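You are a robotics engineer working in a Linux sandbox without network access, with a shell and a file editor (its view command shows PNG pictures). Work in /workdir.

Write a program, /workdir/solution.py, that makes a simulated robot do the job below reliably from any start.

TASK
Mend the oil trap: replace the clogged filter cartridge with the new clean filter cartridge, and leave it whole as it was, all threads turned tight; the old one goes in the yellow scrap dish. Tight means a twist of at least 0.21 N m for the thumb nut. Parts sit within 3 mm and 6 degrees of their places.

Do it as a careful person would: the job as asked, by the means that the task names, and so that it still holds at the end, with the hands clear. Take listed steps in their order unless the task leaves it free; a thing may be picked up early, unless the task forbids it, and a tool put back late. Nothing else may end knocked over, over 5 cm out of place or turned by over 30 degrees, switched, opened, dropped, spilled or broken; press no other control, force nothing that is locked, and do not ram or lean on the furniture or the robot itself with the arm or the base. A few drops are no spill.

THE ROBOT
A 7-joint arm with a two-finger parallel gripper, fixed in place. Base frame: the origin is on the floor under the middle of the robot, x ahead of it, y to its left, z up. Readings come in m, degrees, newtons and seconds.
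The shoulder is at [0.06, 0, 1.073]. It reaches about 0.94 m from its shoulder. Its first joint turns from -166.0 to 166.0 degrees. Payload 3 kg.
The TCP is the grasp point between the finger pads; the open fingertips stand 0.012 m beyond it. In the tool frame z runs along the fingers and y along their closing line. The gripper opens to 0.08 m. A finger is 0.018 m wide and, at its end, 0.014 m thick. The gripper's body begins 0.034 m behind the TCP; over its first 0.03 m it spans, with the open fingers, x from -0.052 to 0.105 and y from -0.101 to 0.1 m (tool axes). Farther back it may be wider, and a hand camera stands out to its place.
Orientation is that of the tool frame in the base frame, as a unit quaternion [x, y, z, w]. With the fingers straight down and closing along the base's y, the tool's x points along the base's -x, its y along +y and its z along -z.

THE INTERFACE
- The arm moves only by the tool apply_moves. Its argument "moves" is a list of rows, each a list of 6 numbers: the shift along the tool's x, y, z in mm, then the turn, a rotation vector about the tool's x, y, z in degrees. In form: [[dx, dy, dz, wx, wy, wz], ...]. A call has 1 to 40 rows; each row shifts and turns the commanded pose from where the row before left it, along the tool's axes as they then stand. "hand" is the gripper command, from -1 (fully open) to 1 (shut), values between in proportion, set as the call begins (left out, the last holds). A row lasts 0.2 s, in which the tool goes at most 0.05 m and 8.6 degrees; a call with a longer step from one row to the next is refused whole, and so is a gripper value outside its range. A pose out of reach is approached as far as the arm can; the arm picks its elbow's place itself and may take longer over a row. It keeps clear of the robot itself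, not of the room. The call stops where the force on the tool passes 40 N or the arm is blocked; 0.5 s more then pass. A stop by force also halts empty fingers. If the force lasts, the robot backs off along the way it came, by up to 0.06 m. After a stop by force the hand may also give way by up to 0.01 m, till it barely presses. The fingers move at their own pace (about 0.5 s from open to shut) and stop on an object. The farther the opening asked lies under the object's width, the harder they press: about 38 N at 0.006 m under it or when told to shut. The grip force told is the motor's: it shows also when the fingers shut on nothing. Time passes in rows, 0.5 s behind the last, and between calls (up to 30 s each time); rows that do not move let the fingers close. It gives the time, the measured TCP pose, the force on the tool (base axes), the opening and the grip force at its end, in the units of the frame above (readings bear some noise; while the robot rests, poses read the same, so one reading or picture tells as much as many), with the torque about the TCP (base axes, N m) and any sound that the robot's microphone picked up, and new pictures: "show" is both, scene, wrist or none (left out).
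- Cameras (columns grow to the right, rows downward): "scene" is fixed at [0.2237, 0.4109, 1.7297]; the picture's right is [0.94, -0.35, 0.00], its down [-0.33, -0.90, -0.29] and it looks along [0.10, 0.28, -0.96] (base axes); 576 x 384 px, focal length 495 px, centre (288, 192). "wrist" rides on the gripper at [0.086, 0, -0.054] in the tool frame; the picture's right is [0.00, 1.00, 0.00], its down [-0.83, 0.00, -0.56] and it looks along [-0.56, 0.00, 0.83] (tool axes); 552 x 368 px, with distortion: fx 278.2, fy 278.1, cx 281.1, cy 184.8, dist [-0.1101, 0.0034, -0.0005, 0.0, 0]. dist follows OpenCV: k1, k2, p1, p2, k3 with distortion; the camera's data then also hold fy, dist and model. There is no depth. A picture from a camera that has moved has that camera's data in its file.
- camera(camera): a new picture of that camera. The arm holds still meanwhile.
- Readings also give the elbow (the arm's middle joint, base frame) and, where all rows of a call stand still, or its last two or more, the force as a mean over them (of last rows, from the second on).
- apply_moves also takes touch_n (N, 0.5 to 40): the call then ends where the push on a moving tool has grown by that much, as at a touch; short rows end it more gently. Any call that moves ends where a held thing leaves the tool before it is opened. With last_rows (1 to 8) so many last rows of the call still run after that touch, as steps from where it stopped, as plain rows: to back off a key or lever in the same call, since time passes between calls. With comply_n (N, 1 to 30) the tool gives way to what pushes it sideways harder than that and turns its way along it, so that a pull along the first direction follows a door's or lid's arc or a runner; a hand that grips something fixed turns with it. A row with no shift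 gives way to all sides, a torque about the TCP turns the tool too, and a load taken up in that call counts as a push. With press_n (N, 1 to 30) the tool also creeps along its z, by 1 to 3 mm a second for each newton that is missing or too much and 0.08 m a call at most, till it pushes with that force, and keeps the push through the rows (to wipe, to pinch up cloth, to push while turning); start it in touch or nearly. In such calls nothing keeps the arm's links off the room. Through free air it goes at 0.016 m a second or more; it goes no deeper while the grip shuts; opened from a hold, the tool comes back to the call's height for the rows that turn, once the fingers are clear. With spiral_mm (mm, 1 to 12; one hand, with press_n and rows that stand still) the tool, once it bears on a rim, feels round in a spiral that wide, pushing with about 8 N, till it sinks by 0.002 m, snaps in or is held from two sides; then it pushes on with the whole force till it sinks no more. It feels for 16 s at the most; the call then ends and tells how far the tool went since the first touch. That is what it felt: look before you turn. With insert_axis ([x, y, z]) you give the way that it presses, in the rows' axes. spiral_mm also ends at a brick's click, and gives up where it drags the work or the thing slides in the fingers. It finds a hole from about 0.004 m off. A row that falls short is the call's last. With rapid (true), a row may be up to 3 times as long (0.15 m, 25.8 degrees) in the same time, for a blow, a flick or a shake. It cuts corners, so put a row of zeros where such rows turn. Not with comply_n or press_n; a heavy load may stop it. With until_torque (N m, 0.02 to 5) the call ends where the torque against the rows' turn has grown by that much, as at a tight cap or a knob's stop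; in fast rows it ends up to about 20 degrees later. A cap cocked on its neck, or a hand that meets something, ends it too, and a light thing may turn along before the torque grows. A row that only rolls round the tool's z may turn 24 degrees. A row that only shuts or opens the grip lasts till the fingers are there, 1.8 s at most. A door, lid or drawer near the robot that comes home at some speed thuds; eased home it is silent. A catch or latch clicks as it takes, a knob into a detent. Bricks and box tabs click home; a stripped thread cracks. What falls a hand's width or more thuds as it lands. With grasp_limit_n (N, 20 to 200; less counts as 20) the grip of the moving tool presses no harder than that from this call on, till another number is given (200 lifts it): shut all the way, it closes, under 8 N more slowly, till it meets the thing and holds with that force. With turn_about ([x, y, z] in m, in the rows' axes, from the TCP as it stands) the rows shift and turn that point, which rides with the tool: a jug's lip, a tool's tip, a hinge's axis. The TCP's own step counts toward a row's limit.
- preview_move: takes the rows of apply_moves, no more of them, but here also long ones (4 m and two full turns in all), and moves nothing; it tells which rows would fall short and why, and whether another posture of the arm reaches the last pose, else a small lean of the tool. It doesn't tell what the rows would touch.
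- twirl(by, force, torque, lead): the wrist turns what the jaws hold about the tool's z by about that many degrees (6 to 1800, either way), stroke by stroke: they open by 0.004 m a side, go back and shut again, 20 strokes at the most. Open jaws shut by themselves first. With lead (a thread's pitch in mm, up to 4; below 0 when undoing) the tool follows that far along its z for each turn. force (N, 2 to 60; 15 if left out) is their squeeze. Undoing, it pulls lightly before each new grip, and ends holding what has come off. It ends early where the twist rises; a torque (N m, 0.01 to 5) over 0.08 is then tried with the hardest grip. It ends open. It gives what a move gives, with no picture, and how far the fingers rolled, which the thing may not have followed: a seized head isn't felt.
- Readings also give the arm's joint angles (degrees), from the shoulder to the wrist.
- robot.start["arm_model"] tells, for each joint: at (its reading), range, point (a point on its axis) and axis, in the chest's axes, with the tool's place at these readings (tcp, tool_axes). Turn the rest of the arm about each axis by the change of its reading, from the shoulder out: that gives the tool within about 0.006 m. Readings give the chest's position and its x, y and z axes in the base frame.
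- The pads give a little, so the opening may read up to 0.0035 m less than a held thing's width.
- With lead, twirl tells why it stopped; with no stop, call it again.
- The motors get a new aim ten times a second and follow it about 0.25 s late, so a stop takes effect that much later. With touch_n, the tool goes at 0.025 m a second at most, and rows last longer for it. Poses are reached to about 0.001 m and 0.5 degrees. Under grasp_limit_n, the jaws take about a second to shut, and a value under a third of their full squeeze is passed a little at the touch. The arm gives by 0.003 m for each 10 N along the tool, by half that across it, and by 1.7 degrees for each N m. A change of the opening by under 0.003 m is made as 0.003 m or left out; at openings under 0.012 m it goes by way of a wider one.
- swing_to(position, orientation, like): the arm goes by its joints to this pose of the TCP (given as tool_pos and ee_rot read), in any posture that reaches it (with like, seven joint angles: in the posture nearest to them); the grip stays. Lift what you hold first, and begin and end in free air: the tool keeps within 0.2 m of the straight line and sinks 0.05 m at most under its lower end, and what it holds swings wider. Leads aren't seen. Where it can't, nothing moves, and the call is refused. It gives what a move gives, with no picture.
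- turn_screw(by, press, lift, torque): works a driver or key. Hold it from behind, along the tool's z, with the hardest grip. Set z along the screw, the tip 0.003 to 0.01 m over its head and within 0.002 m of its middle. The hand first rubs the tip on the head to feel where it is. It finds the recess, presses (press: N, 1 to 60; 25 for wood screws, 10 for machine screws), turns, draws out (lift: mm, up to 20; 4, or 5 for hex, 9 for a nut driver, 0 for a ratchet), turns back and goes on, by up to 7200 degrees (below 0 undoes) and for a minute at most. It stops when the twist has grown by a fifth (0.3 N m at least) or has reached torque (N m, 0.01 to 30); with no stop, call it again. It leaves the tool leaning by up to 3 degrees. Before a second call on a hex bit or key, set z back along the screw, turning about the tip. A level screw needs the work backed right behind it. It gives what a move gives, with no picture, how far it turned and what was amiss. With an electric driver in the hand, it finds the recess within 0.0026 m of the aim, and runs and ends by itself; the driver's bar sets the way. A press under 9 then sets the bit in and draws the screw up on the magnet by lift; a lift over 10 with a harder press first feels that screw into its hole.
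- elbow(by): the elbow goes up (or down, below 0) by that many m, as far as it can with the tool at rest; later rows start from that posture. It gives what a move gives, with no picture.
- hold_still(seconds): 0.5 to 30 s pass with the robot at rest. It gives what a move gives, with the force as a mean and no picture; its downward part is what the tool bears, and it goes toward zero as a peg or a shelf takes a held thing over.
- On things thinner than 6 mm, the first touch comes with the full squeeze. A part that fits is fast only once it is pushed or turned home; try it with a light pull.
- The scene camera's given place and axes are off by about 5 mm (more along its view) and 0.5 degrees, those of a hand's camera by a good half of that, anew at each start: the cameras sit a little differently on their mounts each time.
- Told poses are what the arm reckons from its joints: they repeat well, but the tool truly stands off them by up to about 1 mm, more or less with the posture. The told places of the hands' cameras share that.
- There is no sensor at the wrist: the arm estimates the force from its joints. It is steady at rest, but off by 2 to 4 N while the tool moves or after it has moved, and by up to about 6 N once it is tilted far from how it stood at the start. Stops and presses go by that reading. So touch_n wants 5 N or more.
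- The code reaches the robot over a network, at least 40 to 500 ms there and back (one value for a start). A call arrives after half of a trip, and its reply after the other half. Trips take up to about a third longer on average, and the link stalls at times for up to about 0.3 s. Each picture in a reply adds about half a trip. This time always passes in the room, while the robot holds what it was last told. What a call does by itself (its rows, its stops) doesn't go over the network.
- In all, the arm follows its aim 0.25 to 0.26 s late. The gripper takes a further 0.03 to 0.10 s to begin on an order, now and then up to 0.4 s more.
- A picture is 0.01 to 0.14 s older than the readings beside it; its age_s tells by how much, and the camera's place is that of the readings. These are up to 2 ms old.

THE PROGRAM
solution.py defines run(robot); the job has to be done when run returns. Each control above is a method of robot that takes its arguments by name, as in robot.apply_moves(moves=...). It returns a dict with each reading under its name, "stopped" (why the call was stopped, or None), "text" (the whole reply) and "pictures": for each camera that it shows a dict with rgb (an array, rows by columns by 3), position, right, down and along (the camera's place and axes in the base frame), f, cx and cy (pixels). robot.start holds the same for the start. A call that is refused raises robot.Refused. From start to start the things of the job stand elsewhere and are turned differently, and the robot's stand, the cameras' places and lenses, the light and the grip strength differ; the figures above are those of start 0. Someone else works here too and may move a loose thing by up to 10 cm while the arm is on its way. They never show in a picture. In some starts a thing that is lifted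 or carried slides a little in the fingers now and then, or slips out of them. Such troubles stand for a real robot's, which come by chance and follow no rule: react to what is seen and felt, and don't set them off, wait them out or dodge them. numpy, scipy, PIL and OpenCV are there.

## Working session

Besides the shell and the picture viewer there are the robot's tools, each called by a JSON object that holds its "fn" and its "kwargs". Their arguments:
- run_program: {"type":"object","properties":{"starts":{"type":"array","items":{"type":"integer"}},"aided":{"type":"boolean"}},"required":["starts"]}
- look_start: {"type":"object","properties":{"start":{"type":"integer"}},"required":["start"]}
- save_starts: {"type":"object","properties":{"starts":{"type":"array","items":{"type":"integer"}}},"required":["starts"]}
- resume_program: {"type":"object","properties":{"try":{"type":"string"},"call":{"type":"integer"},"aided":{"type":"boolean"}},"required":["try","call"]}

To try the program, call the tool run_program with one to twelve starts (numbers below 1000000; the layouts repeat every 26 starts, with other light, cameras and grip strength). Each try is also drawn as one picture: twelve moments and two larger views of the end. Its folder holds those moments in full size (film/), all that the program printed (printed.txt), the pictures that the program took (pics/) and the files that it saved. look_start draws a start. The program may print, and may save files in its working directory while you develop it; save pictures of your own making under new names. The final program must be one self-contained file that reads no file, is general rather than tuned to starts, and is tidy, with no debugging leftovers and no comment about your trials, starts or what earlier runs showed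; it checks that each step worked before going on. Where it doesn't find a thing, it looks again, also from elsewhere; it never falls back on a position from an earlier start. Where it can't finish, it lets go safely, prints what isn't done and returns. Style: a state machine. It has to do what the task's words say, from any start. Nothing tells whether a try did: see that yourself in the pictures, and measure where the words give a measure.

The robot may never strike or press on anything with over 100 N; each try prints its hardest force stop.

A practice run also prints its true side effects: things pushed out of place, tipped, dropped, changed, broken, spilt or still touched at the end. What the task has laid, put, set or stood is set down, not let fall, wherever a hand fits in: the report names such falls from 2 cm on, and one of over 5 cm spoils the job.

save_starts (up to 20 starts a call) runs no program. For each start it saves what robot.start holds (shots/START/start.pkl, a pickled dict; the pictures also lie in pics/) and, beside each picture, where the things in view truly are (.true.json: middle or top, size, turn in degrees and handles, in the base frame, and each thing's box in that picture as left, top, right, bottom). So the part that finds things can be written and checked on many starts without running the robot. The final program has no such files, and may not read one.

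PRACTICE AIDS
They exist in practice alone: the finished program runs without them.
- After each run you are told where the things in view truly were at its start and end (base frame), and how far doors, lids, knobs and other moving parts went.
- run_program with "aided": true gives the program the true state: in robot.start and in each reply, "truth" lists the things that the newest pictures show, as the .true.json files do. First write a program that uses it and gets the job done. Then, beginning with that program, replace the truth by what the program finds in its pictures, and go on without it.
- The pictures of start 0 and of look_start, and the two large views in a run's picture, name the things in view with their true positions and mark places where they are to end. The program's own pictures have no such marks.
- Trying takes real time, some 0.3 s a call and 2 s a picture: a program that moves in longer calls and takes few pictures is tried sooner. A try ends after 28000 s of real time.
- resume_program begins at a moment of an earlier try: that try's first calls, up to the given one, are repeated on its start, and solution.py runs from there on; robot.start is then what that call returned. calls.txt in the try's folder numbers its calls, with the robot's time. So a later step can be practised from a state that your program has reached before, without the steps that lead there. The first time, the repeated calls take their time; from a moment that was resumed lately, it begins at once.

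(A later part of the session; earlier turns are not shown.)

```bash
cd /workdir && cat src/g_eyes.py
```

```text
# ------------------------------------------------------------------ the eyes

SURROUNDINGS = Solid(0, 0, (0.39, 0.21), at=(0, -0.025))  # where things are looked for, in the board's frame
ROLLING_ROOM = 0.05  # a thing that has fallen is looked for so much farther out
SEARCH_STEP = 2.5  # px between the poses that a search tries
WIDE_STEP = 0.004  # the least distance between them in a wide search
TUMBLE_STEP = 0.005  # and the distance between them in a search through all attitudes
BOARD_BRIGHTNESS = (80, 120)  # grey levels of the board for which the paints are made
SURE, FOUND = 0.85, 0.6  # shares of a shape's crisp support: no need to look further; enough to go by


class Eyes:
    """Finds the things in the cameras' pictures and notes their poses."""

    def __init__(self, robot, arm, bench):
        self.robot, self.arm, self.bench = robot, arm, bench
        self.corrections = {"scene": np.eye(4), "wrist": np.eye(4)}  # of the cameras' told places
        self.gains = {"scene": 1.0, "wrist": 1.0}
        self.depth_doubt = 0.006  # of the hand's camera, until it is calibrated

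    def view(self, camera="wrist"):
        view = View(self.robot.camera(camera=camera)["pictures"][camera])
        view.pose = view.pose @ self.corrections[camera]
        view.gain = self.gains[camera] = self.gain_for(view) or self.gains[camera]
        return view

    def gain_for(self, view):
        """The gain that gives the board its usual brightness; None where too little of it shows."""
        if self.bench.board.pose is None:
            return None
        pixels = view.project(carry(self.bench.board.pose, BOARD.spots))
        if view.covers(pixels).sum() < 16:
            return None
        light = np.percentile(view.sample(pixels[None, view.covers(pixels)])[..., 1], 40) + 1
        return float(np.clip(light, *BOARD_BRIGHTNESS) / light)

    def blockers(self, view, thing):
        """What may stand between a camera and a thing: the other things, and the hand or its fingers."""
        rides = close_by(view.pose, self.arm.pose, 0.15, np.inf)
        hand = Shape(finger_solids(self.arm.width)) if rides else hand_shape(FULL_OPENING)
        return [(hand, self.arm.pose), *self.bench.others(thing)]

    def best(self, view, thing, poses, spread, axes=np.eye(3), wary=False):
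        """Support, as a share of a crisp one, and pose of the best fit that begins at one of the poses."""
        fits, shape = [(0.0, None)], self.bench.whole(thing)
        for pose in poses:
            yaws = not shape.round or lean(pose) > 45
            support, pose = settle(view, shape, pose, np.multiply(spread, (1, 1, 1, 1, 1, yaws)), axes,
                                   self.blockers(view, thing))
            if wary and thing.shape in (CLEAN, CLOGGED, BOWL):
                support *= view.stands_out(shape, inverse(view.pose) @ pose[None])[0]
            fits.append((support, pose))
        support, pose = max(fits, key=lambda pair: pair[0])
        return support / shape.crisp, pose

    def match_board(self, view):
        ray = view.pose[:3, 2]
        centre = view.pose[:3, 3] + ray * (BOARD_TOP - view.pose[2, 3]) / ray[2]
        rough = likeliest(view, BOARD, grid(centre, 0.6, 0.02), yawed(range(0, 180, 6)), 5, 0.07, False)
        poses = [pose for near in rough for pose in likeliest(
            view, BOARD, grid(near[:3, 3], 0.04, 0.004), yawed(range(-10, 11), near[:3, :3]), 1)]
        return self.best(view, self.bench.board, poses, (0.01, 0.01, 0, 0, 0, 3))

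    def find_board(self, view):
        fits = []
        for gain in (1.0, 0.6, 1.6):
            view.gain = gain
            fits.append(self.match_board(view))
        support, pose = max(fits, key=lambda pair: pair[0])
        if support < FOUND:
            return False
        self.bench.board.put(pose if pose[:3, 1] @ (pose[:3, 3] - SHOULDER) > 0 else pose @ upright(0, 0, 0, 180))
        view.gain = self.gain_for(view) or 1.0
        self.bench.mat_views.append(view)
        return True

    def stances(self, view, thing, centre, step, swing):
        """For each way in which a thing can rest: its attitudes, and how high its middle then is."""
        shape = thing.shape
        if not shape.round:
            turns = np.arange(-swing, swing, np.degrees(step / shape.span))
            turns += 0 if thing.pose is None else bearing(thing.pose[:3, 0])
            on_edge = thing.fallen or thing.pose is not None and thing.lying
            return [(yawed(turns), shape.middle[2])] + [(yawed(turns - 90, LYING), shape.half_width)] * bool(on_edge)
        stances = [(yawed([0]), shape.middle[2])]
        if shape in (CLEAN, CLOGGED) or shape is BOWL and (thing.fallen or thing.lying):
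            turns = bearing(view.pose[:3, 3] - centre) + np.arange(-90, 90, np.degrees(step / shape.middle[2]))
            stances.append((yawed(turns, LYING), shape.half_width))
        return stances

    def search(self, view, thing, centre, reach, swing=90):
        """Support and pose of the best match for a thing at rest within reach of a point."""
        bench, shape, wide = self.bench, self.bench.whole(thing), reach > 0.05
        fine = SEARCH_STEP * length(view.pose[:3, 3] - centre) / view.focal[0]
        step = max(fine, WIDE_STEP * wide)
        points = grid(centre, reach, step)
        points[:, 2] = bench.floor(points, thing)
        points = points[SURROUNDINGS.beside(carry(inverse(bench.board.pose), points)) < ROLLING_ROOM * thing.fallen]
        others = [other for other in bench.things if other.pose is not None and other is not bench.dish
                  and other.holder is not self.arm and not other.is_part_of(thing)]
        hand, tool = self.blockers(view, thing)[0]
        into = inverse(tool)
        points = points[~(hand.hides(carry(into, points + shape.middle), carry(into, view.pose[:3, 3]), 0.005) & wide)]
        for other in others * (thing is not bench.trap):
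            middles, eye = (carry(inverse(other.pose), point) for point in (points + shape.middle, view.pose[:3, 3]))
            points = points[(other.shape.distance(middles) > 0.005) & ~(other.shape.hides(middles, eye) & wide)]
        doubt = self.depth_doubt * (fine < 0.003)
        points = np.vstack([points + UP * height for height in np.unique(np.arange(-2, 3) * doubt * (not wide))])
        coarse = view.shrunk(fine / step)
        poses = [self.same_way(thing, pose) for attitudes, height in self.stances(view, thing, centre, step, swing)
                 for pose in likeliest(coarse, shape, points + UP * height, attitudes @ frame(-shape.middle),
                                       *((12, shape.span / 4) if wide else (4,)))
                 if all(gap(shape, pose, other.shape, other.pose) > -0.004 for other in others)]
        return self.best(view, thing, poses, (0.005, 0.005, doubt, 0, 0, 5), wary=wide)

    def match(self, view, thing, centre=None, reach=0.13):
        """Support and pose of a thing where it was or, unless it is plainly there, round about."""
        fits = [(0.0, None)]
        if thing.pose is not None:
            starts = [frame(shift) @ thing.pose for shift in grid(0, 0.003 * thing.shape.glass, 0.002)]
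            height, tilt = (0.001, 1.5) if thing.askew else (self.depth_doubt, 0)
            fits.append(self.best(view, thing, starts, (0.003, 0.003, height, tilt, tilt, 2)))
            if fits[-1][0] < SURE or self.depth_doubt:
                fits.append(self.search(view, thing, thing.middle, 0.02, 8))
        if max(support for support, _ in fits) < (FOUND if thing.shape.glass else SURE):
            fits.append(self.search(view, thing, thing.middle if centre is None else centre, reach))
        return max(fits, key=lambda pair: pair[0])

    def spot(self, view, thing, centre=None, reach=0.13):
        """Notes where a thing shows, and gives the support; 0 where it does not show."""
        support, pose = self.match(view, thing, centre, reach)
        if support < FOUND:
            return 0.0
        thing.put(pose)
        return support

    def perches(self, thing, centre, reach):
        """The points within reach at which a thing's middle can be while it touches the bench or another thing."""
        points = grid(centre, reach, TUMBLE_STEP)
        points[:, 2] = self.bench.floor(points)
        points = np.vstack([points + UP * height for height in np.arange(0, STUD_TOP + BAR.height, TUMBLE_STEP)])
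        room = points[:, 2] - self.bench.floor(points)
        for shape, pose in self.bench.others(thing):
            room = np.minimum(room, np.maximum(shape.distance(carry(inverse(pose), points)), 0.01 * (shape is DISH)))
        return points[(room > 0.004) & (room < np.hypot(thing.shape.span, thing.shape.middle[2]) + TUMBLE_STEP)]

    def spot_tumbled(self, looks, thing, centre, reach):
        """Notes where a fallen thing shows, in whatever attitude, from views on different sides of a point. Gives
        the support; 0 where it does not show."""
        shape, others = thing.shape, self.bench.others(thing)
        starts = likeliest_tumbled([view.shrunk(0.7) for view, _ in looks], shape, self.perches(thing, centre, reach))
        starts += [pose for view, _ in looks for support, pose in [self.search(view, thing, centre, reach)] if support]
        fits = [settle_in(looks, shape, start) for start in starts]
        for support, pose in sorted(fits, key=lambda pair: -pair[0]):
            if support >= FOUND * shape.crisp \
                    and all(other is DISH or gap(shape, pose, other, place) > -0.005 for other, place in others):
                thing.put(self.same_way(thing, pose))
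                self.bench.bed(thing)
                return support / shape.crisp
        return 0.0

    def same_way(self, thing, pose):
        """A lying thing's top is the end that it was, or the end that points away from where it has toppled."""
        if not thing.shape.lies(pose):
            return pose if pose[2, 2] > 0 else thing.shape.flipped(pose)
        origin = next(place for place in (thing.fallen_at, thing.pose, self.bench.board.pose) if place is not None)
        top = origin[:3, 2] if lean(origin) > 45 else carry(pose, thing.shape.middle) - origin[:3, 3]
        return pose if pose[:3, 2] @ top > 0 else thing.shape.flipped(pose)

    def see_held(self, view, thing):
        """Notes how a thing sits in the fingers. Its weight may have drawn it down; that it has been knocked askew
        is believed only where nothing else fits."""
        if thing.shape.glass:
            return
        tool, spread = self.arm.pose, (0.0005, 0.0005, 0.0015, 0.3, 0.5, 0.3)
        sunk = np.outer(np.arange(-0.002, 0.018, 0.001), -tool[2, :3] * (1, 0, 1))
        askew = np.array([*product(np.arange(-0.012, 0.0121, 0.001), [0], np.arange(-0.006, 0.018, 0.001))])
        support, pose = self.best(view, thing, [thing.pose], spread, tool[:3, :3])
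        for shifts, angles, least in ((sunk, [0], FOUND), (askew, range(-24, 25, 2), SURE)):
            if shifts is sunk or support < SURE:
                stances = [tool @ frame(axes=turn("y", angle)) @ thing.local for angle in angles]
                starts = likeliest(view, thing.shape, shifts @ tool[:3, :3].T, stances, 3, 0.002)
                other_support, other_pose = self.best(view, thing, starts, spread, tool[:3, :3])
                if other_support > max(least, support + 0.08):
                    support, pose = other_support, other_pose
        if support >= FOUND:
            thing.put(pose, self.arm)

    def see_seated(self, view, part):
        """Whether a part shows where it is thought to sit on the trap."""
        support, pose = self.best(view, part, [part.pose], (0.001, 0.001, 0.001, 0, 0, 1))
        return support >= FOUND and close_by(pose, part.pose, 0.003)

    def see_fallen_in(self, view, part):
        """Whether a fallen part shows on its seat or caught a little above it; notes where."""
        trap = self.bench.trap
        seat = trap.pose @ part.seat
        starts = [raised(seat, height) for height in np.arange(0, 0.02, 0.0035)]
        support, pose = self.best(view, part, starts, (0.002, 0.002, 0.002, 0, 0, 1))
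        if support < FOUND or length((pose - seat)[:2, 3]) > 0.006:
            return False
        part.put(pose, trap)
        return True

    def gauge(self, looks, nut):
        """Where a nut is on its stud, from views on different sides of it; None if it does not show."""
        def placed(view):
            return lambda x: inverse(view.pose) @ frame(x) @ nut.pose

        sightings = [Sighting(view, NUT, placed(view), [(shape, inverse(view.pose) @ pose) for shape, pose in blockers])
                     for view, blockers in looks]
        fits = []
        for start in 0.0025 * np.vstack([np.zeros(3), np.eye(3), -np.eye(3)]):
            shift = fit(sightings, [0.003] * 3, (6, 4, 2, 2), start)
            fits.append((np.mean([sighting.support(shift) for sighting in sightings]), shift))
        support, shift = max(fits, key=lambda pair: pair[0])
        return frame(shift) @ nut.pose if support >= FOUND * NUT.crisp else None

    def calibrate(self, looks):
        """Finds how the hand's camera really sits, from views of the trap and where each of them puts it."""
        trap = self.bench.trap
        slopes = np.vstack([np.hstack([-view.pose[:3, :3], np.eye(3)[:, :2]]) for view, _ in looks])
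        rough = np.linalg.lstsq(slopes, np.concatenate([pose[:3, 3] - UP * BOARD_TOP for _, pose in looks]), None)[0]
        start = upright(*rough[3:], BOARD_TOP, bearing(trap.pose[:3, 0]))

        def block(x):
            return start @ upright(x[6], x[7], 0, x[8])

        def placed(view):
            return lambda x: inverse(view.pose @ nudge(x[:6])) @ block(x)

        sightings = [Sighting(view, self.bench.whole(trap), placed(view)) for view, _ in looks]
        x = fit(sightings, [0.005] * 3 + [0.3] * 3 + [0.003, 0.003, 2], (8, 6, 4, 3, 2, 2), np.r_[rough[:3], [0] * 6])
        if min(sighting.support(x) for sighting in sightings) < FOUND * BASE.crisp:
            return False
        self.corrections["wrist"] = self.corrections["wrist"] @ nudge(x[:6])
        self.depth_doubt = 0.0
        trap.put(block(x))
        for view, _ in looks:
            view.pose = view.pose @ nudge(x[:6])
            self.bench.mat_views.append(view)
        return True

    def align_scene(self, shift):
        """Moves the scene camera, and what it has found, by its error."""
        view = self.bench.mat_views[0]
        self.corrections["scene"] = self.corrections["scene"] @ frame(view.pose[:3, :3].T @ shift)
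        view.pose = frame(shift) @ view.pose
        for thing in (self.bench.board, self.bench.dish, self.bench.clean):
            if thing.pose is not None:
                thing.put(frame(shift) @ thing.pose)
```

```bash
cd /workdir && cat src/h_hand.py
```

```text
# -------------------------------------------------------------- the handling

CLEAR_HEIGHT = BOARD_TOP + 0.14  # what travels above this passes over everything on the board
LOOKOUT_HEIGHT = BOARD_TOP + 0.27
LOOKOUT_ROLLS = (0, 110, -80)
GUARD_FORCE, TOUCH_FORCE, RUBBING_FORCE, DRAGGING_FORCE = 11, 7, 10, 7
SPIRAL_RADIUS = 0.004
WIDTH_TOLERANCE, REST_TOLERANCE, HOME_TOLERANCE = 0.005, 0.005, 0.0025


class Handling:
    """Picks things up, sets them down and seats them; it looks before each of these and checks after it."""

    def __init__(self, robot):
        self.arm, self.bench = Arm(robot), Bench()
        self.eyes = Eyes(robot, self.arm, self.bench)
        self.missing = None  # the thing that the last search has not found

    @property
    def held(self):
        return next((thing for thing in self.bench.things if thing.holder is self.arm), None)

    def grasps(self, thing):
        return abs(self.arm.width - thing.width_for(self.arm.pose)) < WIDTH_TOLERANCE

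    def release(self, thing):
        self.arm.fingers(thing.opening_for(self.arm.pose))

    def check_hold(self):
        if self.held and not self.grasps(self.held):
            raise Trouble(f"the {self.held.name} has slipped out of the fingers")

    def hover(self, tool, height=CLEAR_HEIGHT):
        """The pose, raised where needed so that the hand and what it holds are above a height."""
        lowest = underside(hand_shape(FULL_OPENING), tool)
        if self.held:
            lowest = min(lowest, underside(self.held.shape, tool @ self.held.local))
        return raised(tool, max(0.0, height - lowest))

    def travel(self, goal):
        """Goes straight up until all is clear, and then to a pose that is just as clear."""
        clear = self.hover(self.arm.aim)
        self.arm.go(*[clear] * (not close_by(clear, self.arm.aim)), goal)
        self.check_hold()

    def withdraw(self, height=CLEAR_HEIGHT):
        """Goes straight up with care, from wherever the hand has come to be."""
        self.arm.aim = self.arm.pose
        self.arm.feel(self.hover(self.arm.aim, height), 2 * GUARD_FORCE)

    def straighten(self, aside=0):
        """Brings the arm into its plain posture, well above the things, pointing at the board or aside of it."""
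        self.withdraw(LOOKOUT_HEIGHT)
        if close_by(self.hover(self.arm.pose, LOOKOUT_HEIGHT), self.arm.pose, 0.03):
            toward = self.arm if self.bench.board.pose is None else self.bench.board
            self.arm.straighten(azimuth(toward.pose[:3, 3]) + aside)

    def descend(self, goal):
        """Moves over a pose, and comes down to it with care; the last stretch runs along the fingers' pads."""
        path = [goal]
        if abs(goal[2, 1]) > 0.1:
            path.insert(0, frame(0.025 * (UP - goal[2, 1] * goal[:3, 1])) @ goal)
        self.arm.go(raised(path[0], self.arm.aim[2, 3] - path[0][2, 3]))
        touched = any(self.arm.feel(pose, GUARD_FORCE) for pose in path)
        self.check_hold()
        if touched and self.arm.cramped and lean(goal) < 170:
            self.bench.barred.append(goal)
        if touched:
            raise Trouble("something is in the way of the hand")

    def lookout(self, point, roll):
        """A high pose of the tool from which the hand's camera sees all round a point."""
        axes = tool_axes(azimuth(point) + roll)
        return drawn_in(self.hover(frame(point + 0.09 * axes[:, 0], axes), LOOKOUT_HEIGHT))

    def look_down(self, thing, point, roll):
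        self.travel(self.lookout(point, roll))
        return self.eyes.spot(self.eyes.view(), thing, point, 0.15)

    def look_round(self, thing, point, reach):
        looks = []
        for roll in LOOKOUT_ROLLS:
            self.travel(self.lookout(point, roll))
            view = self.eyes.view()
            looks.append((view, self.eyes.blockers(view, thing)))
        return self.eyes.spot_tumbled(looks, thing, point, reach)

    def sight(self, thing, point, roll):
        """Whether a thing shows round a point. A doubtful sighting counts once another look bears it out."""
        support = self.look_round(thing, point, 0.16) if thing.tumbled else self.look_down(thing, point, roll)
        if not support or support >= SURE and not thing.shape.glass:
            return bool(support)
        seen, other_roll = thing.middle, 0 if roll else LOOKOUT_ROLLS[1]
        support = self.look_round(thing, seen, 0.06) if thing.tumbled else self.look_down(thing, seen, other_roll)
        return bool(support) and length(thing.middle - seen) < 0.01

    def seek(self, thing):
        """Looks for a thing from above, first where it was and then all over the board and round it."""
        last, self.missing = thing.pose, None
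        views = [] if last is None else [(thing.middle, roll) for roll in LOOKOUT_ROLLS[:1 if thing.tumbled else 3]]
        tiles = carry(self.bench.board.pose, [(x, y, 0) for x in (0, 0.25, -0.25) for y in (-0.11, 0.08)])
        for point, roll in views + [(point, 0) for point in tiles]:
            if self.sight(thing, point, roll):
                return
            thing.put(last)
        self.missing = thing
        raise Trouble(f"the {thing.name} is not to be found")

    def reach_round(self, thing, grips):
        """Brings the open fingers round a thing, with the first of the grips; follows it if it has been moved."""
        sighted = thing.holder or thing
        for attempt in range(4):
            grip, pose = next(iter(grips()), None), thing.pose
            if grip is None:
                raise Trouble(f"the hand cannot get at the {thing.name}")
            self.arm.fingers(thing.opening_for(grip))
            self.travel(drawn_in(self.hover(grip)))
            if not self.eyes.spot(self.eyes.view(), sighted):
                self.seek(sighted)
            elif close_by(thing.follow(grip, pose), grip):
                grip, pose = thing.follow(grip, pose), thing.pose
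                self.descend(grip)
                if thing.holder is None and thing is not self.bench.trap and not thing.shape.glass:
                    support, seen = self.eyes.match(self.eyes.view(), thing)
                    if support >= SURE:
                        thing.put(seen)
                    elif support < FOUND and attempt == 0:
                        continue
                if close_by(thing.follow(grip, pose), grip, 0.005):
                    return
        raise Trouble(f"the {thing.name} does not stay where it is seen")

    def clasp(self, thing):
        """Shuts the fingers on a thing, which that brings between their middles."""
        self.arm.fingers(0, thing.squeeze)
        if not self.grasps(thing):
            self.release(thing)
            raise Trouble(f"the fingers have missed the {thing.name}")
        thing.put(thing.pose, self.arm)
        thing.local[1, 3] -= carry(thing.local, thing.shape.middle)[1]
        thing.fallen_at = None

    def pick(self, thing, grips=None):
        """Takes a thing up, unless it is in the hand already; a part is drawn off the trap with care."""
        if self.held is thing:
            return
        mounted = thing.holder is self.bench.trap
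        self.reach_round(thing, grips or (lambda: self.bench.grips(thing)))
        self.clasp(thing)
        if mounted and self.arm.feel(raised(self.arm.aim, 0.03), GUARD_FORCE + 2):
            raise Trouble(f"the {thing.name} does not come off")

    def line_up(self, thing, goals, target=None):
        """Carries a held thing over the first of the goals that it can be brought to, and sees it and the target
        in one picture. Gives the goal and the tool's pose for it."""
        for _ in range(4):
            ways = ((goal, tool) for goal in goals()
                    for tool in self.bench.holds(thing, thing.local, goal, roll_of(self.arm.pose))[:1])
            goal, tool = next(ways, (None, None))
            if goal is None:
                raise Trouble(f"the {thing.name} cannot be brought to its place as it is held")
            self.travel(drawn_in(self.hover(tool)))
            goal = self.aim_anew(thing, goal, target)
            if goal is None:
                self.seek(target)
            elif close_by(self.bench.hold_like(thing, goal, tool), tool):
                return goal, self.bench.hold_like(thing, goal, tool)
        raise Trouble(f"the {thing.name} cannot be lined up with its place")

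    def aim_anew(self, thing, goal, target):
        """Sees how a thing is held, and gives the goal as the target now stands; None if that does not show."""
        view = self.eyes.view()
        self.eyes.see_held(view, thing)
        if target is None:
            return goal
        local = inverse(target.pose) @ goal
        return target.pose @ local if self.eyes.spot(view, target) else None

    def lower(self, thing, goal, tool):
        """Lowers a held thing until it touches, or clearly below the goal; gives how far above the goal it is."""
        self.arm.go(raised(tool, self.arm.aim[2, 3] - tool[2, 3]))
        self.arm.feel(raised(tool, -0.009), TOUCH_FORCE, slow=0.017)
        self.check_hold()
        return (thing.pose - goal)[2, 3]

    def let_go(self, thing, pose, holder=None):
        """Opens the fingers, rises, and sees that the thing has stayed behind."""
        in_hand, thing.outlined = thing.local, False
        self.release(thing)
        thing.put(pose, holder)
        self.travel(self.hover(self.arm.aim))
        view = self.eyes.view()
        if holder is None and self.eyes.spot(view, thing) \
                or holder and self.eyes.spot(view, holder) and self.eyes.see_seated(view, thing):
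            return
        self.arm.fingers(0, thing.squeeze)
        if self.grasps(thing):
            thing.holder, thing.local = self.arm, in_hand
            raise Trouble(f"the {thing.name} has stuck to a finger")
        self.release(thing)
        self.seek(holder or thing)
        if holder and not self.eyes.see_seated(self.eyes.view(), thing):
            self.trace(thing)
            raise Trouble(f"the {thing.name} has not stayed in its place")

    def set_down(self, thing, goals, target=None):
        """Sets a held thing down at a goal; glass may touch early, having slid in the fingers unseen."""
        goal, tool = self.line_up(thing, goals, target)
        if not -REST_TOLERANCE < self.lower(thing, goal, tool) < REST_TOLERANCE + 0.015 * thing.shape.glass:
            self.bench.blocked.append((thing.shape, goal))
            raise Trouble(f"the {thing.name} does not come to rest at its place")
        self.let_go(thing, goal)

    def park(self, thing, lying=False):
        self.set_down(thing, lambda: self.bench.parking(thing, lying))

    def carry_trap(self, place):
        """Carries the whole trap by its bar straight to a place, just above the board."""
        arm, trap = self.arm, self.bench.trap
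        self.pick(trap, lambda: (grip for grip in self.bench.grips(trap)
                                 if in_reach(place @ inverse(trap.pose) @ grip)))
        tool = place @ inverse(trap.pose) @ arm.pose
        arm.send(arm.rows_through([raised(arm.aim, 0.013), raised(tool, 0.013)], 0.008))
        self.check_hold()
        arm.send(rows_between(arm.aim, raised(arm.aim, -0.013), 0.002))
        self.let_go(trap, upright(*trap.pose[:2, 3], place[2, 3], bearing(trap.pose[:3, 0])))

    def drag(self, thing):
        """Draws a thing that the fingers cannot get round into the open, pressing on it with one of their tips."""
        arm, start = self.arm, thing.pose
        touch, place = self.bench.way_out(thing)
        arm.fingers(FULL_OPENING)
        self.travel(drawn_in(self.hover(touch)))
        if self.eyes.spot(self.eyes.view(), thing) and close_by(thing.pose, start, 0.004, np.inf):
            touch = frame((thing.pose - start)[:3, 3]) @ touch
            self.descend(raised(touch, 0.008))
            if arm.feel(raised(touch, -0.005), TOUCH_FORCE, slow=0.013):
                arm.send(rows_between(arm.aim, frame((place - start)[:3, 3]) @ arm.aim, 0.004),
                         press_n=DRAGGING_FORCE, insert_axis=(-touch[2, :3]).tolist())
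                thing.put(place)
            self.withdraw()
        if not self.eyes.spot(self.eyes.view(), thing):
            self.seek(thing)

    def tip_over(self, thing):
        """Lays the bar flat that stands on its edge, with a finger against its top."""
        arm, start = self.arm, thing.pose
        first, last, place = self.bench.push_over(thing)
        arm.fingers(PUSH_OPENING)
        self.travel(drawn_in(self.hover(first)))
        if self.eyes.spot(self.eyes.view(), thing) and close_by(thing.pose, start, 0.004, 5):
            self.descend(first)
            arm.feel(last, TOUCH_FORCE, slow=PUSH_STROKE)
            thing.put(place)
            thing.fallen_at = start
            self.withdraw()
        if not self.eyes.spot(self.eyes.view(), thing):
            self.seek(thing)

    def shift(self, thing):
        """Moves a thing to a better place; a lying one is set right there if the grip allows it."""
        bench = self.bench
        if bench.push_over(thing):
            return self.tip_over(thing)
        if thing.holder is None and next(bench.grips(thing), None) is None:
            return self.drag(thing)
        self.pick(thing, lambda: bench.standing_grips(thing) or bench.grips(thing))
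        self.park(thing, lying=next(bench.parking(thing), None) is None)

    def lay_over(self, thing):
        """Lays a thing down that stands on its head, so that it can be stood up the right way."""
        self.pick(thing, lambda: self.bench.laying_grips(thing))
        middle = thing.shape.middle
        thing.local = frame(carry(thing.local, middle), tool_axes(0, STAND_UP_PITCH).T @ LYING) @ frame(-middle)
        self.park(thing, lying=True)

    def fetch(self, thing, goals):
        """Takes a thing with a grip that can bring it to one of the goals, if need be by way of free places."""
        def serves(held):
            balanced = thing.shape.round or abs(inverse(held)[0, 3]) < 0.02
            return balanced and any(self.bench.holds(thing, held, goal) for goal in goals())

        def grips():
            return (grip for grip in self.bench.grips(thing) if serves(inverse(grip) @ thing.pose))

        for _ in range(5):
            if serves(thing.local) if self.held is thing else next(grips(), None) is not None:
                break
            self.shift(thing)
        self.pick(thing, grips)

    def trace(self, thing):
        """Finds a thing that has slipped out of the fingers: back on the trap, or lying about."""
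        trap, last = self.bench.trap, thing.pose
        thing.put(upright(*thing.middle[:2], BOARD_TOP, bearing(last[:3, 0])))
        thing.fallen_at = None if thing is trap else thing.pose
        self.release(thing)
        self.travel(self.hover(self.arm.aim))
        if thing.seat is not None and length((trap.pose @ thing.seat - last)[:2, 3]) < 0.03:
            view = self.eyes.view()
            if self.eyes.spot(view, trap) and self.eyes.see_fallen_in(view, thing):
                return
        self.seek(thing)

    def put_down_here(self, thing):
        """Lowers what the hand holds until something bears it, and lets go of it there."""
        depth = underside(thing.shape, thing.pose) - BOARD_TOP + 0.02
        if not self.arm.feel(raised(self.arm.aim, -depth), TOUCH_FORCE, slow=0.03):
            raise Trouble(f"nothing bears the {thing.name}")
        thing.put(thing.pose)
        self.release(thing)

    def rub_home(self, part, goal):
        """Presses a part that has met a rim, and rubs it round in a widening spiral; tells whether it sank home."""
        start, angles = self.arm.aim, np.arange(0, 1441, 36)
        home = min(goal[2, 3] + HOME_TOLERANCE, part.pose[2, 3] - 0.002)
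        path = [frame(SPIRAL_RADIUS * angle / angles[-1] * turn("z", angle)[:, 0]) @ start for angle in angles]
        rows = [row_between(*pair) for pair in zip(path, path[1:])]
        for first in range(0, len(rows), 4):
            self.arm.send(rows[first:first + 4], press_n=RUBBING_FORCE, insert_axis=(-start[2, :3]).tolist())
            self.check_hold()
            if part.pose[2, 3] < home:
                self.arm.send([STILL] * 2, press_n=RUBBING_FORCE / 2, insert_axis=(-start[2, :3]).tolist())
                return True
        return False

    def seat(self, part, entry, rest=0.0, push=0):
        """Puts a part on the trap. Above its seat, it first meets the trap at entry and comes to lie at rest."""
        trap = self.bench.trap

        def goals():
            return [raised(trap.pose @ part.seat, rest)]

        if part.holder is trap and not part.fallen:
            return
        self.fetch(part, goals)
        goal, tool = self.line_up(part, goals, trap)
        self.descend(raised(tool, entry - rest + 0.01))
        goal = self.aim_anew(part, goal, trap)
        if goal is None or not close_by(self.bench.hold_like(part, goal, tool), tool):
            raise Trouble(f"the {part.name} is no longer over its seat")
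        height = self.lower(part, goal, self.bench.hold_like(part, goal, tool))
        if height < -REST_TOLERANCE or height > HOME_TOLERANCE and not self.rub_home(part, goal):
            self.withdraw()
            self.park(part)
            raise Trouble(f"the {part.name} has not gone home, and is to be gripped afresh")
        if push:
            self.arm.feel(raised(self.arm.aim, -0.012), push - TOUCH_FORCE, slow=0.012)
        self.let_go(part, goal, trap)
```

```bash
cd /workdir && cat src/i_nuts.py src/j_job.py; cat dev/hooks.py; cat dev/r.py
```

```text
# ------------------------------------------------------------------ the nuts

STROKE_ROLLS = (-75, 165)  # a stroke turns the hand from one of these rolls to the other
STROKE = STROKE_ROLLS[1] - STROKE_ROLLS[0]
# N m, all above the 0.21 asked for. Where the fingers slip on a tight nut, the next one is tried.
TIGHTENING_TORQUES = (0.3, 0.3, 0.3, 0.27, 0.24, 0.24, 0.225, 0.225)
TORQUE_LIMIT = 0.5  # spares the thread


def height_of(nut):
    """How far above its seat a nut is on its stud."""
    return (nut.local - nut.seat)[2, 3]


class Threads:
    """Turns the thumb nuts stroke by stroke, and follows their height with the hand's camera."""

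    def __init__(self, handling):
        self.handling = handling
        self.arm, self.bench, self.eyes = handling.arm, handling.bench, handling.eyes
        self.seats_gauged = set()
        self.centred = True  # whether the last stroke ran true

    def reach_round(self, nut, roll):
        self.handling.reach_round(nut, lambda: [self.bench.grip(nut, azimuth(nut.middle) + roll, 0)])

    def swing(self, nut, roll):
        """Opens the fingers and turns them round the nut."""
        self.arm.fingers(nut.width + 0.012, then=self.arm.rolling(roll - self.arm.roll))

    def gauge(self, nut, rolls):
        """Measures a nut from both ends of a stroke, and centres the fingers on it."""
        looks = []
        for roll in rolls:
            self.swing(nut, roll)
            view = self.eyes.view()
            looks.append((view, self.eyes.blockers(view, nut)))
        pose = self.eyes.gauge(looks, nut)
        if pose is None:
            raise Trouble(f"the {nut.name} does not show on its stud")
        shift = (pose - nut.pose)[:3, 3]
        self.bench.trap.put(frame(shift * (1, 1, 0)) @ self.bench.trap.pose)
        nut.local = raised(nut.local, shift[2])
        if nut.name not in self.seats_gauged:
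            self.seats_gauged.add(nut.name)
            nut.seat = nut.local
        self.arm.go(self.bench.grip(nut, heading_of(self.arm.aim), 0))

    def stroke(self, nut, degrees, press=0.0):
        """Grips the nut and turns it, anticlockwise from above, along its thread."""
        rise, push = degrees / 360 * THREAD_PITCH, [[0.0, 0.0, 1000 * press, 0.0, 0.0, 0.0]] * bool(press)
        free = self.arm.fingers(0, then=push + self.arm.rolling(degrees, rise) + list(np.negative(push).tolist()))
        if not free or not self.handling.grasps(nut):
            self.handling.release(nut)
            raise Trouble(f"the {nut.name} does not turn")
        nut.local = raised(nut.local, rise)
        self.centred = length((self.arm.pose - self.arm.aim)[:2, 3]) < 0.002

    def comes_off(self, nut):
        """Grips the nut and pulls lightly; if it follows, it is in the hand."""
        self.arm.fingers(0)
        start, gripping = self.arm.aim, self.arm.pose
        self.arm.send(rows_between(start, raised(start, 0.003), 0.002))
        if (self.arm.pose - gripping)[2, 3] > 0.0022 and self.handling.grasps(nut):
            nut.holder, nut.local, nut.fallen_at = self.arm, inverse(gripping) @ nut.pose, None
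            return True
        self.arm.send(rows_between(self.arm.aim, start, 0.002))
        return False

    def undo(self, nut):
        """Turns a nut off its stud and ends with it in the hand."""
        self.reach_round(nut, STROKE_ROLLS[1])
        for count in range(18):
            if count % 3 and self.centred:
                self.swing(nut, STROKE_ROLLS[0])
            else:
                self.gauge(nut, STROKE_ROLLS[::-1])
            if height_of(nut) > THREAD_LENGTH - THREAD_PITCH / 4 and self.comes_off(nut):
                return
            self.stroke(nut, STROKE)
        self.handling.release(nut)
        raise Trouble(f"the {nut.name} does not come off its thread")

    def run_down(self, nut, height):
        """Turns a nut down its stud to a height above its seat; it is pressed until the thread has taken."""
        self.reach_round(nut, STROKE_ROLLS[0])
        taken = False
        for count in range(24):
            if count % 3 and self.centred and taken:
                self.swing(nut, STROKE_ROLLS[1])
            else:
                self.gauge(nut, STROKE_ROLLS)
                taken = height_of(nut) < THREAD_LENGTH - THREAD_PITCH / 2
            degrees = (height_of(nut) - height) / THREAD_PITCH * 360
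            if degrees > 20:
                self.stroke(nut, -min(degrees, STROKE), 0.0 if taken else 0.0015)
            if degrees <= STROKE:
                return self.handling.release(nut)
        self.handling.release(nut)
        raise Trouble(f"the {nut.name} does not go down its thread")

    def twirl(self, nut, torque):
        """Turns a nut on by half a turn at most; tells whether it is down and the wrist has felt the torque."""
        self.reach_round(nut, STROKE_ROLLS[0])
        self.gauge(nut, STROKE_ROLLS)
        reply = self.arm.robot.twirl(by=180, lead=1000 * THREAD_PITCH, torque=torque, force=15)
        self.arm.note(reply)
        self.handling.withdraw()
        self.swing(nut, np.clip(self.arm.roll, *STROKE_ROLLS))
        return "rose to the torque" in reply["text"] and height_of(nut) < 2 * THREAD_PITCH

    def tighten(self, nut):
        if not any(self.twirl(nut, torque) for torque in TIGHTENING_TORQUES):
            raise Trouble(f"the {nut.name} has not come tight")
        nut.local = nut.seat

    def nip_up(self, nut):
        """The wrist feels the torque only roughly, so a tight nut is turned on until the fingers slip over it."""
        self.twirl(nut, TORQUE_LIMIT)
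        nut.local = nut.seat


# ------------------------------------------------------------------- the job

STUD_REACH = 0.797  # the upright hand can turn a nut up to this far from the shoulder
ATTEMPTS = 5  # at each step


class State(Enum):
    SURVEY = "find the things"
    CALIBRATE = "measure the trap"
    READY_CARTRIDGE = "stand the clean cartridge within reach"
    BRING_TRAP_NEAR = "bring the trap within reach"
    UNDO_NUTS = "take off the thumb nuts"
    LIFT_BAR = "take off the clamp bar"
    LIFT_BOWL = "take off the bowl"
    SCRAP_CLOGGED = "put the clogged cartridge in the scrap dish"
    FIT_CLEAN = "fit the clean cartridge"
    FIT_BOWL = "fit the bowl"
    FIT_BAR = "fit the clamp bar"
    FIT_NUTS = "screw on the thumb nuts"
    TIGHTEN = "tighten the thumb nuts"
    PUT_TRAP_BACK = "put the trap back"
    INSPECT = "check the work"
    RECOVER = "recover"
    TURN_BOWL = "turn the bowl over"
    GIVE_UP = "give up"
    DONE = "done"


STEPS = list(State)[:list(State).index(State.RECOVER)]


class Job:
    """The state machine. Each state has a method of its name, which gives the next state."""

    def __init__(self, robot):
        self.robot, self.handling = robot, Handling(robot)
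        self.arm, self.bench, self.eyes = self.handling.arm, self.handling.bench, self.handling.eyes
        self.threads = Threads(self.handling)
        self.state = self.step = State.SURVEY
        self.failures = dict.fromkeys(STEPS, 0)
        self.trap_in_scene = self.trap_home = None

    def advance(self):
        if self.state in STEPS:
            self.step = self.state
        try:
            self.state = getattr(self, self.state.name.lower())()
        except (Trouble, self.robot.Refused) as trouble:
            print(f"Trying to {self.step.value}: {trouble}.")
            self.failures[self.step] += 1
            self.state = State.RECOVER if self.failures[self.step] < ATTEMPTS else State.GIVE_UP

    def survey(self):
        bench, eyes = self.bench, self.eyes
        self.arm.note(self.robot.hold_still(seconds=0.5))
        self.arm.aim = self.arm.pose
        for aside in (0, -40, 40):
            if aside:
                self.handling.straighten(aside)
            view = eyes.view("scene")
            if bench.board.pose is not None or eyes.find_board(view):
                for thing in (bench.trap, bench.dish, bench.clean):
                    if thing.pose is None:
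                        eyes.spot(view, thing, bench.board.middle, 0.4)
            if all(thing.pose is not None for thing in bench.things):
                break
        if bench.board.pose is None:
            raise Trouble("the board is not to be found")
        self.trap_in_scene = bench.trap.pose
        return State.CALIBRATE

    def calibrate(self):
        trap, looks = self.bench.trap, []
        self.arm.fingers(FULL_OPENING)
        self.handling.straighten()
        if trap.pose is None:
            self.handling.seek(trap)
        for roll in (-60, 60, 175):
            self.handling.travel(drawn_in(frame((*trap.middle[:2], BOARD_TOP + 0.172),
                                                tool_axes(azimuth(trap.middle) + roll))))
            view = self.eyes.view()
            if not self.eyes.spot(view, trap):
                self.handling.seek(trap)
                raise Trouble("the trap is not where it was")
            looks.append((view, trap.pose))
        if not self.eyes.calibrate(looks):
            raise Trouble("the views of the trap do not agree")
        if self.trap_in_scene is not None and close_by(trap.pose, self.trap_in_scene, 0.025):
            self.eyes.align_scene((trap.pose - self.trap_in_scene)[:3, 3] * (1, 1, 0))
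        self.trap_in_scene = None
        for thing in (self.bench.dish, self.bench.clean):
            if thing.pose is None:
                self.handling.seek(thing)
        return State.READY_CARTRIDGE

    def ready_cartridge(self):
        for _ in range(4):
            if self.handling.held is None and self.bench.handy(self.bench.clean):
                return State.BRING_TRAP_NEAR
            self.handling.shift(self.bench.clean)
        raise Trouble("the clean cartridge does not come to stand")

    def bring_trap_near(self):
        bench = self.bench
        if self.trap_home is None:
            self.trap_home = bench.trap.pose
        if bench.stud_reach(bench.trap.pose) > STUD_REACH:
            self.handling.carry_trap(bench.trap_place())
        if bench.stud_reach(bench.trap.pose) > STUD_REACH:
            raise Trouble("a thumb nut is still out of reach")
        return State.UNDO_NUTS

    def undo_nuts(self):
        for nut in self.bench.nuts:
            if nut.holder is self.bench.trap:
                self.threads.undo(nut)
            if nut.holder is self.arm:
                self.handling.park(nut)
        return State.LIFT_BAR

    def take_off(self, part):
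        if part.holder is not None or part.fallen and self.bench.propped(part):
            self.handling.shift(part)

    def lift_bar(self):
        self.take_off(self.bench.bar)
        return State.LIFT_BOWL

    def lift_bowl(self):
        self.take_off(self.bench.bowl)
        return State.SCRAP_CLOGGED

    def scrapped(self):
        bench = self.bench
        return bench.clogged.holder is None and bench.inside(bench.dish, bench.clogged.middle) > 0.015

    def scrap_clogged(self):
        """A cartridge that has merely fallen into the dish is taken up again and set down in its middle."""
        bench = self.bench
        if not self.scrapped() or bench.clogged.fallen and next(bench.grips(bench.clogged), None) is not None:
            self.handling.fetch(bench.clogged, bench.dish_places)
            self.handling.set_down(bench.clogged, bench.dish_places, bench.dish)
        if not self.scrapped():
            raise Trouble("the clogged cartridge is not in the dish")
        return State.FIT_CLEAN

    def fit_clean(self):
        self.handling.seat(self.bench.clean, entry=0.018, push=20)
        return State.FIT_BOWL

    def fit_bowl(self):
        self.handling.seat(self.bench.bowl, entry=BLOCK_TOP - RECESS_FLOOR)
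        return State.FIT_BAR

    def fit_bar(self):
        self.handling.seat(self.bench.bar, entry=STUD_TOP - BAR_SEAT)
        return State.FIT_NUTS

    def fit_nuts(self):
        for nut in self.bench.nuts[::-1]:
            self.handling.seat(nut, entry=STUD_TOP - NUT_SEAT, rest=THREAD_LENGTH)
            if height_of(nut) > 0.0005:
                self.threads.run_down(nut, 0.00025)
        return State.TIGHTEN

    def tighten(self):
        for nut in self.bench.nuts:
            self.threads.tighten(nut)
        for nut in self.bench.nuts:
            self.threads.nip_up(nut)
        return State.PUT_TRAP_BACK

    def put_trap_back(self):
        trap = self.bench.trap
        if not close_by(trap.pose, self.trap_home, 0.01, 6) and self.bench.way_is_free(trap, self.trap_home):
            self.handling.carry_trap(self.trap_home)
        return State.INSPECT

    def inspect(self):
        bench, handling = self.bench, self.handling
        for thing in (bench.dish, bench.clogged):
            handling.seek(thing)
        if not self.scrapped():
            self.step = State.SCRAP_CLOGGED
            raise Trouble("the clogged cartridge is no longer in the dish")
        handling.seek(bench.trap)
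        view = self.eyes.view()
        for part in (bench.bar, *bench.nuts):
            if not self.eyes.see_seated(view, part):
                raise Trouble(f"the {part.name} does not show in its place")
        print("The oil trap is mended, and the clogged cartridge is in the scrap dish.")
        return State.DONE

    def recover(self):
        """Takes stock after a mishap, and goes back to the step that it came in."""
        handling, held = self.handling, self.handling.held
        self.arm.aim = self.arm.pose
        if held and not handling.grasps(held):
            handling.trace(held)
        elif held is self.bench.trap:
            handling.put_down_here(held)
        upside_down = self.bowl_meets_cartridge()
        if self.arm.cramped:
            handling.straighten()
        handling.withdraw()
        if handling.missing:
            handling.seek(handling.missing)
        return State.TURN_BOWL if upside_down else self.step

    def bowl_meets_cartridge(self):
        """Whether the held bowl bears on top of the fitted cartridge, as it does only with its closed end."""
        bowl, clean = self.bench.bowl, self.bench.clean
        return self.handling.held is bowl and clean.holder is self.bench.trap \
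            and close_by(bowl.pose, raised(clean.pose, CLEAN.height + 0.004), 0.01, np.inf)

    def turn_bowl(self):
        self.handling.park(self.bench.bowl)
        self.handling.lay_over(self.bench.bowl)
        return State.FIT_BOWL

    def give_up(self):
        """Sets down what the hand holds, draws the hand back, and tells what is left to do."""
        handling, held = self.handling, self.handling.held
        self.arm.aim = self.arm.pose
        for set_down in [handling.shift] * 2 * (held is not self.bench.trap) + [handling.put_down_here]:
            with suppress(Trouble, self.robot.Refused):
                if handling.held and handling.grasps(held):
                    set_down(held)
        with suppress(self.robot.Refused):
            if not (handling.held and handling.grasps(held)):
                self.arm.fingers(max(self.arm.width, FULL_OPENING / 2))
            handling.withdraw(LOOKOUT_HEIGHT)
        print("Not done:", "; ".join(step.value for step in STEPS[STEPS.index(self.step):]) + ".")
        return State.DONE


def run(robot):
    job = Job(robot)
    while job.state is not State.DONE:
        job.advance()


# ---------------------------------------------------------------- DEV HOOKS
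import pickle, time, os, traceback
np.set_printoptions(precision=1, suppress=True, linewidth=200)
TRUE = {'scrap dish': 'yellow scrap dish', 'oil trap': 'oil trap base', 'clean cartridge': 'clean filter cartridge',
        'clogged cartridge': 'clogged filter cartridge', 'bowl': 'trap bowl', 'clamp bar': 'clamp bar',
        'first thumb nut': 'thumb nut', 'second thumb nut': 'thumb nut'}
class Dev: n = 0; t = 0; truth = []; job = None; last = {}; pic = None
def log(*a):
    with open('log.txt', 'a') as f: print(f'[{Dev.n} {Dev.t:.0f}]', *a, file=f)
def resid(thing, pose=None):
    pose = thing.pose if pose is None else pose
    ts = [t for t in Dev.truth if t['name'] == TRUE.get(thing.name)]
    if pose is None or not ts: return 'at %s' % (None if pose is None else pose[:3, 3] * 1e3)
    m = carry(pose, thing.shape.middle)
    if 'top' in ts[0]: m = pose[:3, 3] + UP * DISH_FLOOR
    t = min(ts, key=lambda t: length(m - t.get('centre', t.get('top'))))
    e = (m - t.get('centre', t.get('top'))) * 1e3
    s = f"err {e} tilt {lean(pose):.1f}/{t.get('tilt')}"
    if not thing.shape.round: s += f" dyaw {wrap(bearing(pose[:3, 0]) - t['yaw'], 180):.1f}"
    if thing.shape is NUT: s += f" yaw {t['yaw']}"
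    if thing.holder is Dev.job.arm: s += f" tool-err {Dev.job.arm.pose[:3, :3].T @ e} local {thing.local[:3, 3] * 1e3}"
    return s
def snapshot(job):
    b = job.bench
    things = {t.name: dict({k: v for k, v in vars(t).items() if k in ('local', 'seat', 'fallen_at', 'outlined')},
                           holder=None if t.holder is None else getattr(t.holder, 'name', 'arm')) for t in b.things + [b.board]}
    plain = lambda o: {k: v for k, v in vars(o).items() if v is None or isinstance(v, (np.ndarray, float, int, set, str))}
    return dict(things=things, corr=dict(job.eyes.corrections), eyes=plain(job.eyes), arm=plain(job.arm), job=plain(job),
                threads=plain(job.threads), state=job.state.name, step=job.step.name, truth=Dev.truth, n=Dev.n)
def restore(job, s, folder):
    b = job.bench; by = {t.name: t for t in b.things + [b.board]}; by['arm'] = job.arm; by[None] = None
    for name, d in s['things'].items(): vars(by[name]).update(dict(d, holder=by[d['holder']]))
    job.eyes.corrections = dict(s['corr'])
    for o, k in ((job.eyes, 'eyes'), (job.arm, 'arm'), (job, 'job'), (job.threads, 'threads')): vars(o).update(s[k])
    job.state, job.step = State[s['state']], State[s['step']]
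    if os.path.exists(folder + '/mat.pkl'):
        for picture, pose in pickle.load(open(folder + '/mat.pkl', 'rb')):
            v = View(picture); v.pose = pose; v.picture = picture; b.mat_views.append(v)
def watch(o):
    "logs true things that are not where the program thinks"
    b, arm = Dev.job.bench, Dev.job.arm
    if Dev.job.eyes.depth_doubt or 'tool_pos' not in o: return
    tool = frame(o['tool_pos'], Rotation.from_quat(o['ee_rot']).as_matrix())
    for thing in b.things:
        ts = [t for t in Dev.truth if t['name'] == TRUE[thing.name]]
        if thing.pose is None or not ts: continue
        carried = thing.holder is arm or thing.holder is not None and thing.holder.holder is arm
        if carried and thing.holder is not arm: continue
        pose = tool @ thing.local if carried else thing.pose
        m = carry(pose, thing.shape.middle) if thing is not b.dish else pose[:3, 3] + UP * DISH_FLOOR
        t = min(ts, key=lambda t: length(m - t.get('centre', t.get('top'))))
        e = (t.get('centre', t.get('top')) - m) * 1e3
        if thing.shape is NUT and len(ts) < 2 and length(e) > 30: continue
        now = np.r_[tool[:3, :3].T @ e if carried else e, t.get('tilt', 0) - lean(pose)]
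        was = Dev.last.get(thing.name, np.zeros(4))
        if length(now - was) > (2.2 if carried else 4) and length(now) > 2.2: log('!! TRUE', thing.name, 'in hand' if carried else 'at rest', now, t.get('centre'), t.get('tilt'), t.get('yaw'))
        if length(now - was) > (2.2 if carried else 4): Dev.last[thing.name] = now
class Proxy:
    def __init__(s, robot): s.robot, s.start, s.Refused = robot, robot.start, robot.Refused
    def __getattr__(s, name):
        def call(**kw):
            Dev.n += 1
            try: o = getattr(s.robot, name)(**kw)
            except s.Refused as e: log('REFUSED', name, e); raise
            Dev.t = o.get('time_s', Dev.t); Dev.truth = o.get('truth', Dev.truth)
            with open('raw.pk', 'ab') as f: pickle.dump((Dev.n, name, kw, {k: v for k, v in o.items() if k != 'pictures'}), f)
            watch(o)
            if name == 'camera': Dev.pic = o['pictures'][kw['camera']]
            else:
                std = ('time_s', 'tool_pos', 'ee_rot', 'wrist_force', 'moment', 'width', 'grip_force', 'joint angles', 'elbow', 'chest position', 'chest axes', "joints allow a turn about the tool's z of", 'mean force', 'truth', 'stops so far')
                rows = kw.pop('moves', [])
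                log('  .', name[:5], len(rows), np.sum(rows, 0) if rows else '', {k: np.round(v, 2).tolist() for k, v in kw.items()}, '->', np.array(o.get('tool_pos', 0)) * 1e3, 'F', o.get('wrist_force'), 'w', o.get('width'),
                    [l[:150] for l in o['text'].split('\n') if l.split(':')[0] not in std])
            return o
        return call
def hook(cls, name, describe):
    inner = getattr(cls, name)
    def outer(self, *a, **k):
        t0 = time.process_time(); r = inner(self, *a, **k); d = describe(self, r, *a, **k)
        if d is not None: log(name, d, '(%.1fs)' % (time.process_time() - t0))
        return r
    setattr(cls, name, outer)
def saved(eyes, view, camera='wrist'):
    view.picture = Dev.pic
    pickle.dump(dict(snapshot(Dev.job), camera=camera), open(f'v_{Dev.n:03d}.pkl', 'wb'))
def bested(eyes, r, view, thing, *a, **k): Dev.last.setdefault('best', []).append(round(float(r[0]), 2))
def supports(): return Dev.last.pop('best', [])
def install():
    hook(Eyes, 'view', saved); hook(Eyes, 'best', bested)
    hook(Eyes, 'spot', lambda s, r, view, thing, *a, **k: f'{thing.name} {r:.2f} {supports()} {resid(thing)}')
    hook(Eyes, 'spot_tumbled', lambda s, r, looks, thing, c, reach: f'{thing.name} {r:.2f} {supports()} {resid(thing)} round {c.round(4).tolist()} {reach}')
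    hook(Eyes, 'see_held', lambda s, r, view, thing: f'{thing.name} {r} {supports()} {resid(thing)}')
    hook(Eyes, 'see_seated', lambda s, r, view, thing, *a: f'{thing.name} {r} {supports()} {resid(thing)}')
    hook(Eyes, 'calibrate', lambda s, r, looks: f'{r} {np.array(row_between(np.eye(4), s.corrections["wrist"])).round(2).tolist()} {resid(s.bench.trap)}')
    hook(Threads, 'gauge', lambda s, r, nut, *a: f'{nut.name} height {height_of(nut) * 1e3:.2f} {resid(nut)}')
    hook(Handling, 'clasp', lambda s, r, thing: f'{thing.name} w {s.arm.width} {resid(thing)}')
    hook(Handling, 'lower', lambda s, r, thing, *a: f'{thing.name} above {r * 1e3:.1f} {resid(thing)}')
    hook(Handling, 'let_go', lambda s, r, thing, *a: f'{thing.name} {resid(thing)}')
    hook(Handling, 'seek', lambda s, r, thing, *a: f'{thing.name} {resid(thing)}')
def run(robot):
    install(); Dev.truth = robot.start.get('truth', []); t0 = time.time()
    job = Dev.job = Job(Proxy(robot)); mats = 0
    if RESUME and robot.start['time_s'] > 0:
        s = pickle.load(open(RESUME, 'rb')); restore(job, s, os.path.dirname(RESUME)); Dev.n = s['n']
        if 'st_off' in RESUME: job.arm.note(robot.start); job.arm.aim = job.arm.pose
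    try:
        while job.state is not State.DONE and job.state.name != STOP:
            log('=====', job.state.name); pickle.dump(snapshot(job), open(f'st_{Dev.n:03d}_{job.state.name}.pkl', 'wb'))
            if len(job.bench.mat_views) != mats:
                mats = len(job.bench.mat_views); pickle.dump([(v.picture, v.pose) for v in job.bench.mat_views], open('mat.pkl', 'wb'))
            job.advance()
    except Exception:
        print(traceback.format_exc()[-900:]); log(traceback.format_exc())
    print(f'calls {Dev.n} sim {Dev.t:.0f}s real {time.time() - t0:.0f}s cpu {time.process_time():.0f}s')
_print = print
def print(*a, **k):
    if 'file' not in k: log('PRINT', *a)
    _print(*a, **k)
"offline replay: J,v = at('020_start3', 18)"
import sys,os,subprocess; sys.path.insert(0,'/workdir/dev')
import pickle,glob,json,time,numpy as np,cv2
src=''.join(open(f).read() for f in sorted(glob.glob('/workdir/src/*.py')))+open('/workdir/dev/hooks.py').read()
exec(compile(src,'prog','exec'),globals())
print=_print
np.set_printoptions(precision=2,suppress=True,linewidth=200)
class FakeRobot:
    start=dict(tool_pos=[0,0,1],ee_rot=[0,1,0,0],width=0.08); start['joint angles']=[0]*7
    class Refused(Exception): pass
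def at(run,n):
    d=f'/workdir/runs/{run}'; s=pickle.load(open(f'{d}/v_{n:03d}.pkl','rb')); J=Dev.job=Job(FakeRobot()); restore(J,s,d); Dev.truth=s['truth']
    vs=[r[0] for r in raw(run) if r[1]=="camera"]; f=sorted(glob.glob(f"{d}/pics/*.json"),key=lambda f:int(os.path.basename(f).split("_")[0]))[vs.index(n)-len(vs)]
    P=json.load(open(f)); P['rgb']=cv2.imread(f[:-4]+'png')[:,:,::-1]
    v=View(P); v.raw=P['rgb']; v.told=v.pose.copy(); v.pose=v.pose@J.eyes.corrections[s['camera']]; v.truth=s['truth']
    return J,v
def views(run): return sorted(int(os.path.basename(f)[2:-4]) for f in glob.glob(f'/workdir/runs/{run}/v_*.pkl'))
def true_pose(thing):
    ts=[t for t in Dev.truth if t['name']==TRUE[thing.name]]
    if not ts: return None
    t=min(ts,key=lambda t:length(thing.middle-t.get('centre',t.get('top'))))
    return upright(*(np.array(t['centre'])-thing.shape.middle),t['yaw'])
def draw(sightings,x,scale=3,im=None):
    v=sightings[0].view
    if im is None: im=cv2.resize(v.raw[:,:,::-1].copy(),None,fx=scale,fy=scale,interpolation=cv2.INTER_CUBIC)
    for s in sightings:
        m=s.misfit(x); px=s.view.pixels(carry(s.placed(x),s.points))
        for p,e,t in zip(px,m,s.trust):
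            cv2.circle(im,tuple(int(round(c*16)) for c in (p+0.5)*scale-0.5),16,(0,255,0) if abs(e)<0.7 and t>0.4 else (0,255,255) if abs(e)<1.5 and t>0.2 else (0,0,255),-1,cv2.LINE_AA,4)
    return im
def overlay(v,shape,pose,bl=(),scale=3,im=None):
    I=inverse(v.pose); s=Sighting(v,shape,lambda x:I@pose,[(a,I@b) for a,b in bl]); s.measure(0,2)
    return draw([s],0,scale,im=im)
def cut(im,v,p,r=70,scale=3):
    c=np.clip(v.project(np.array(p)),r,[v.rgb.shape[1]-r,v.rgb.shape[0]-r]).astype(int)
    return im[(c[1]-r)*scale:(c[1]+r)*scale,(c[0]-r)*scale:(c[0]+r)*scale]
def sheet(ims,cols,out='/tmp/a.png'):
    H=max(i.shape[0] for i in ims);W=max(i.shape[1] for i in ims)
    ims=[np.pad(i,((0,H-i.shape[0]),(0,W-i.shape[1]),(0,0))) for i in ims]
    while len(ims)%cols: ims.append(ims[0]*0)
    cv2.imwrite(out,np.vstack([np.hstack(ims[i:i+cols]) for i in range(0,len(ims),cols)]))
@cache
def raw(run):
    f=open(f'/workdir/runs/{run}/raw.pk','rb'); out=[]
    while True:
        try: out.append(pickle.load(f))
        except EOFError: return out
```

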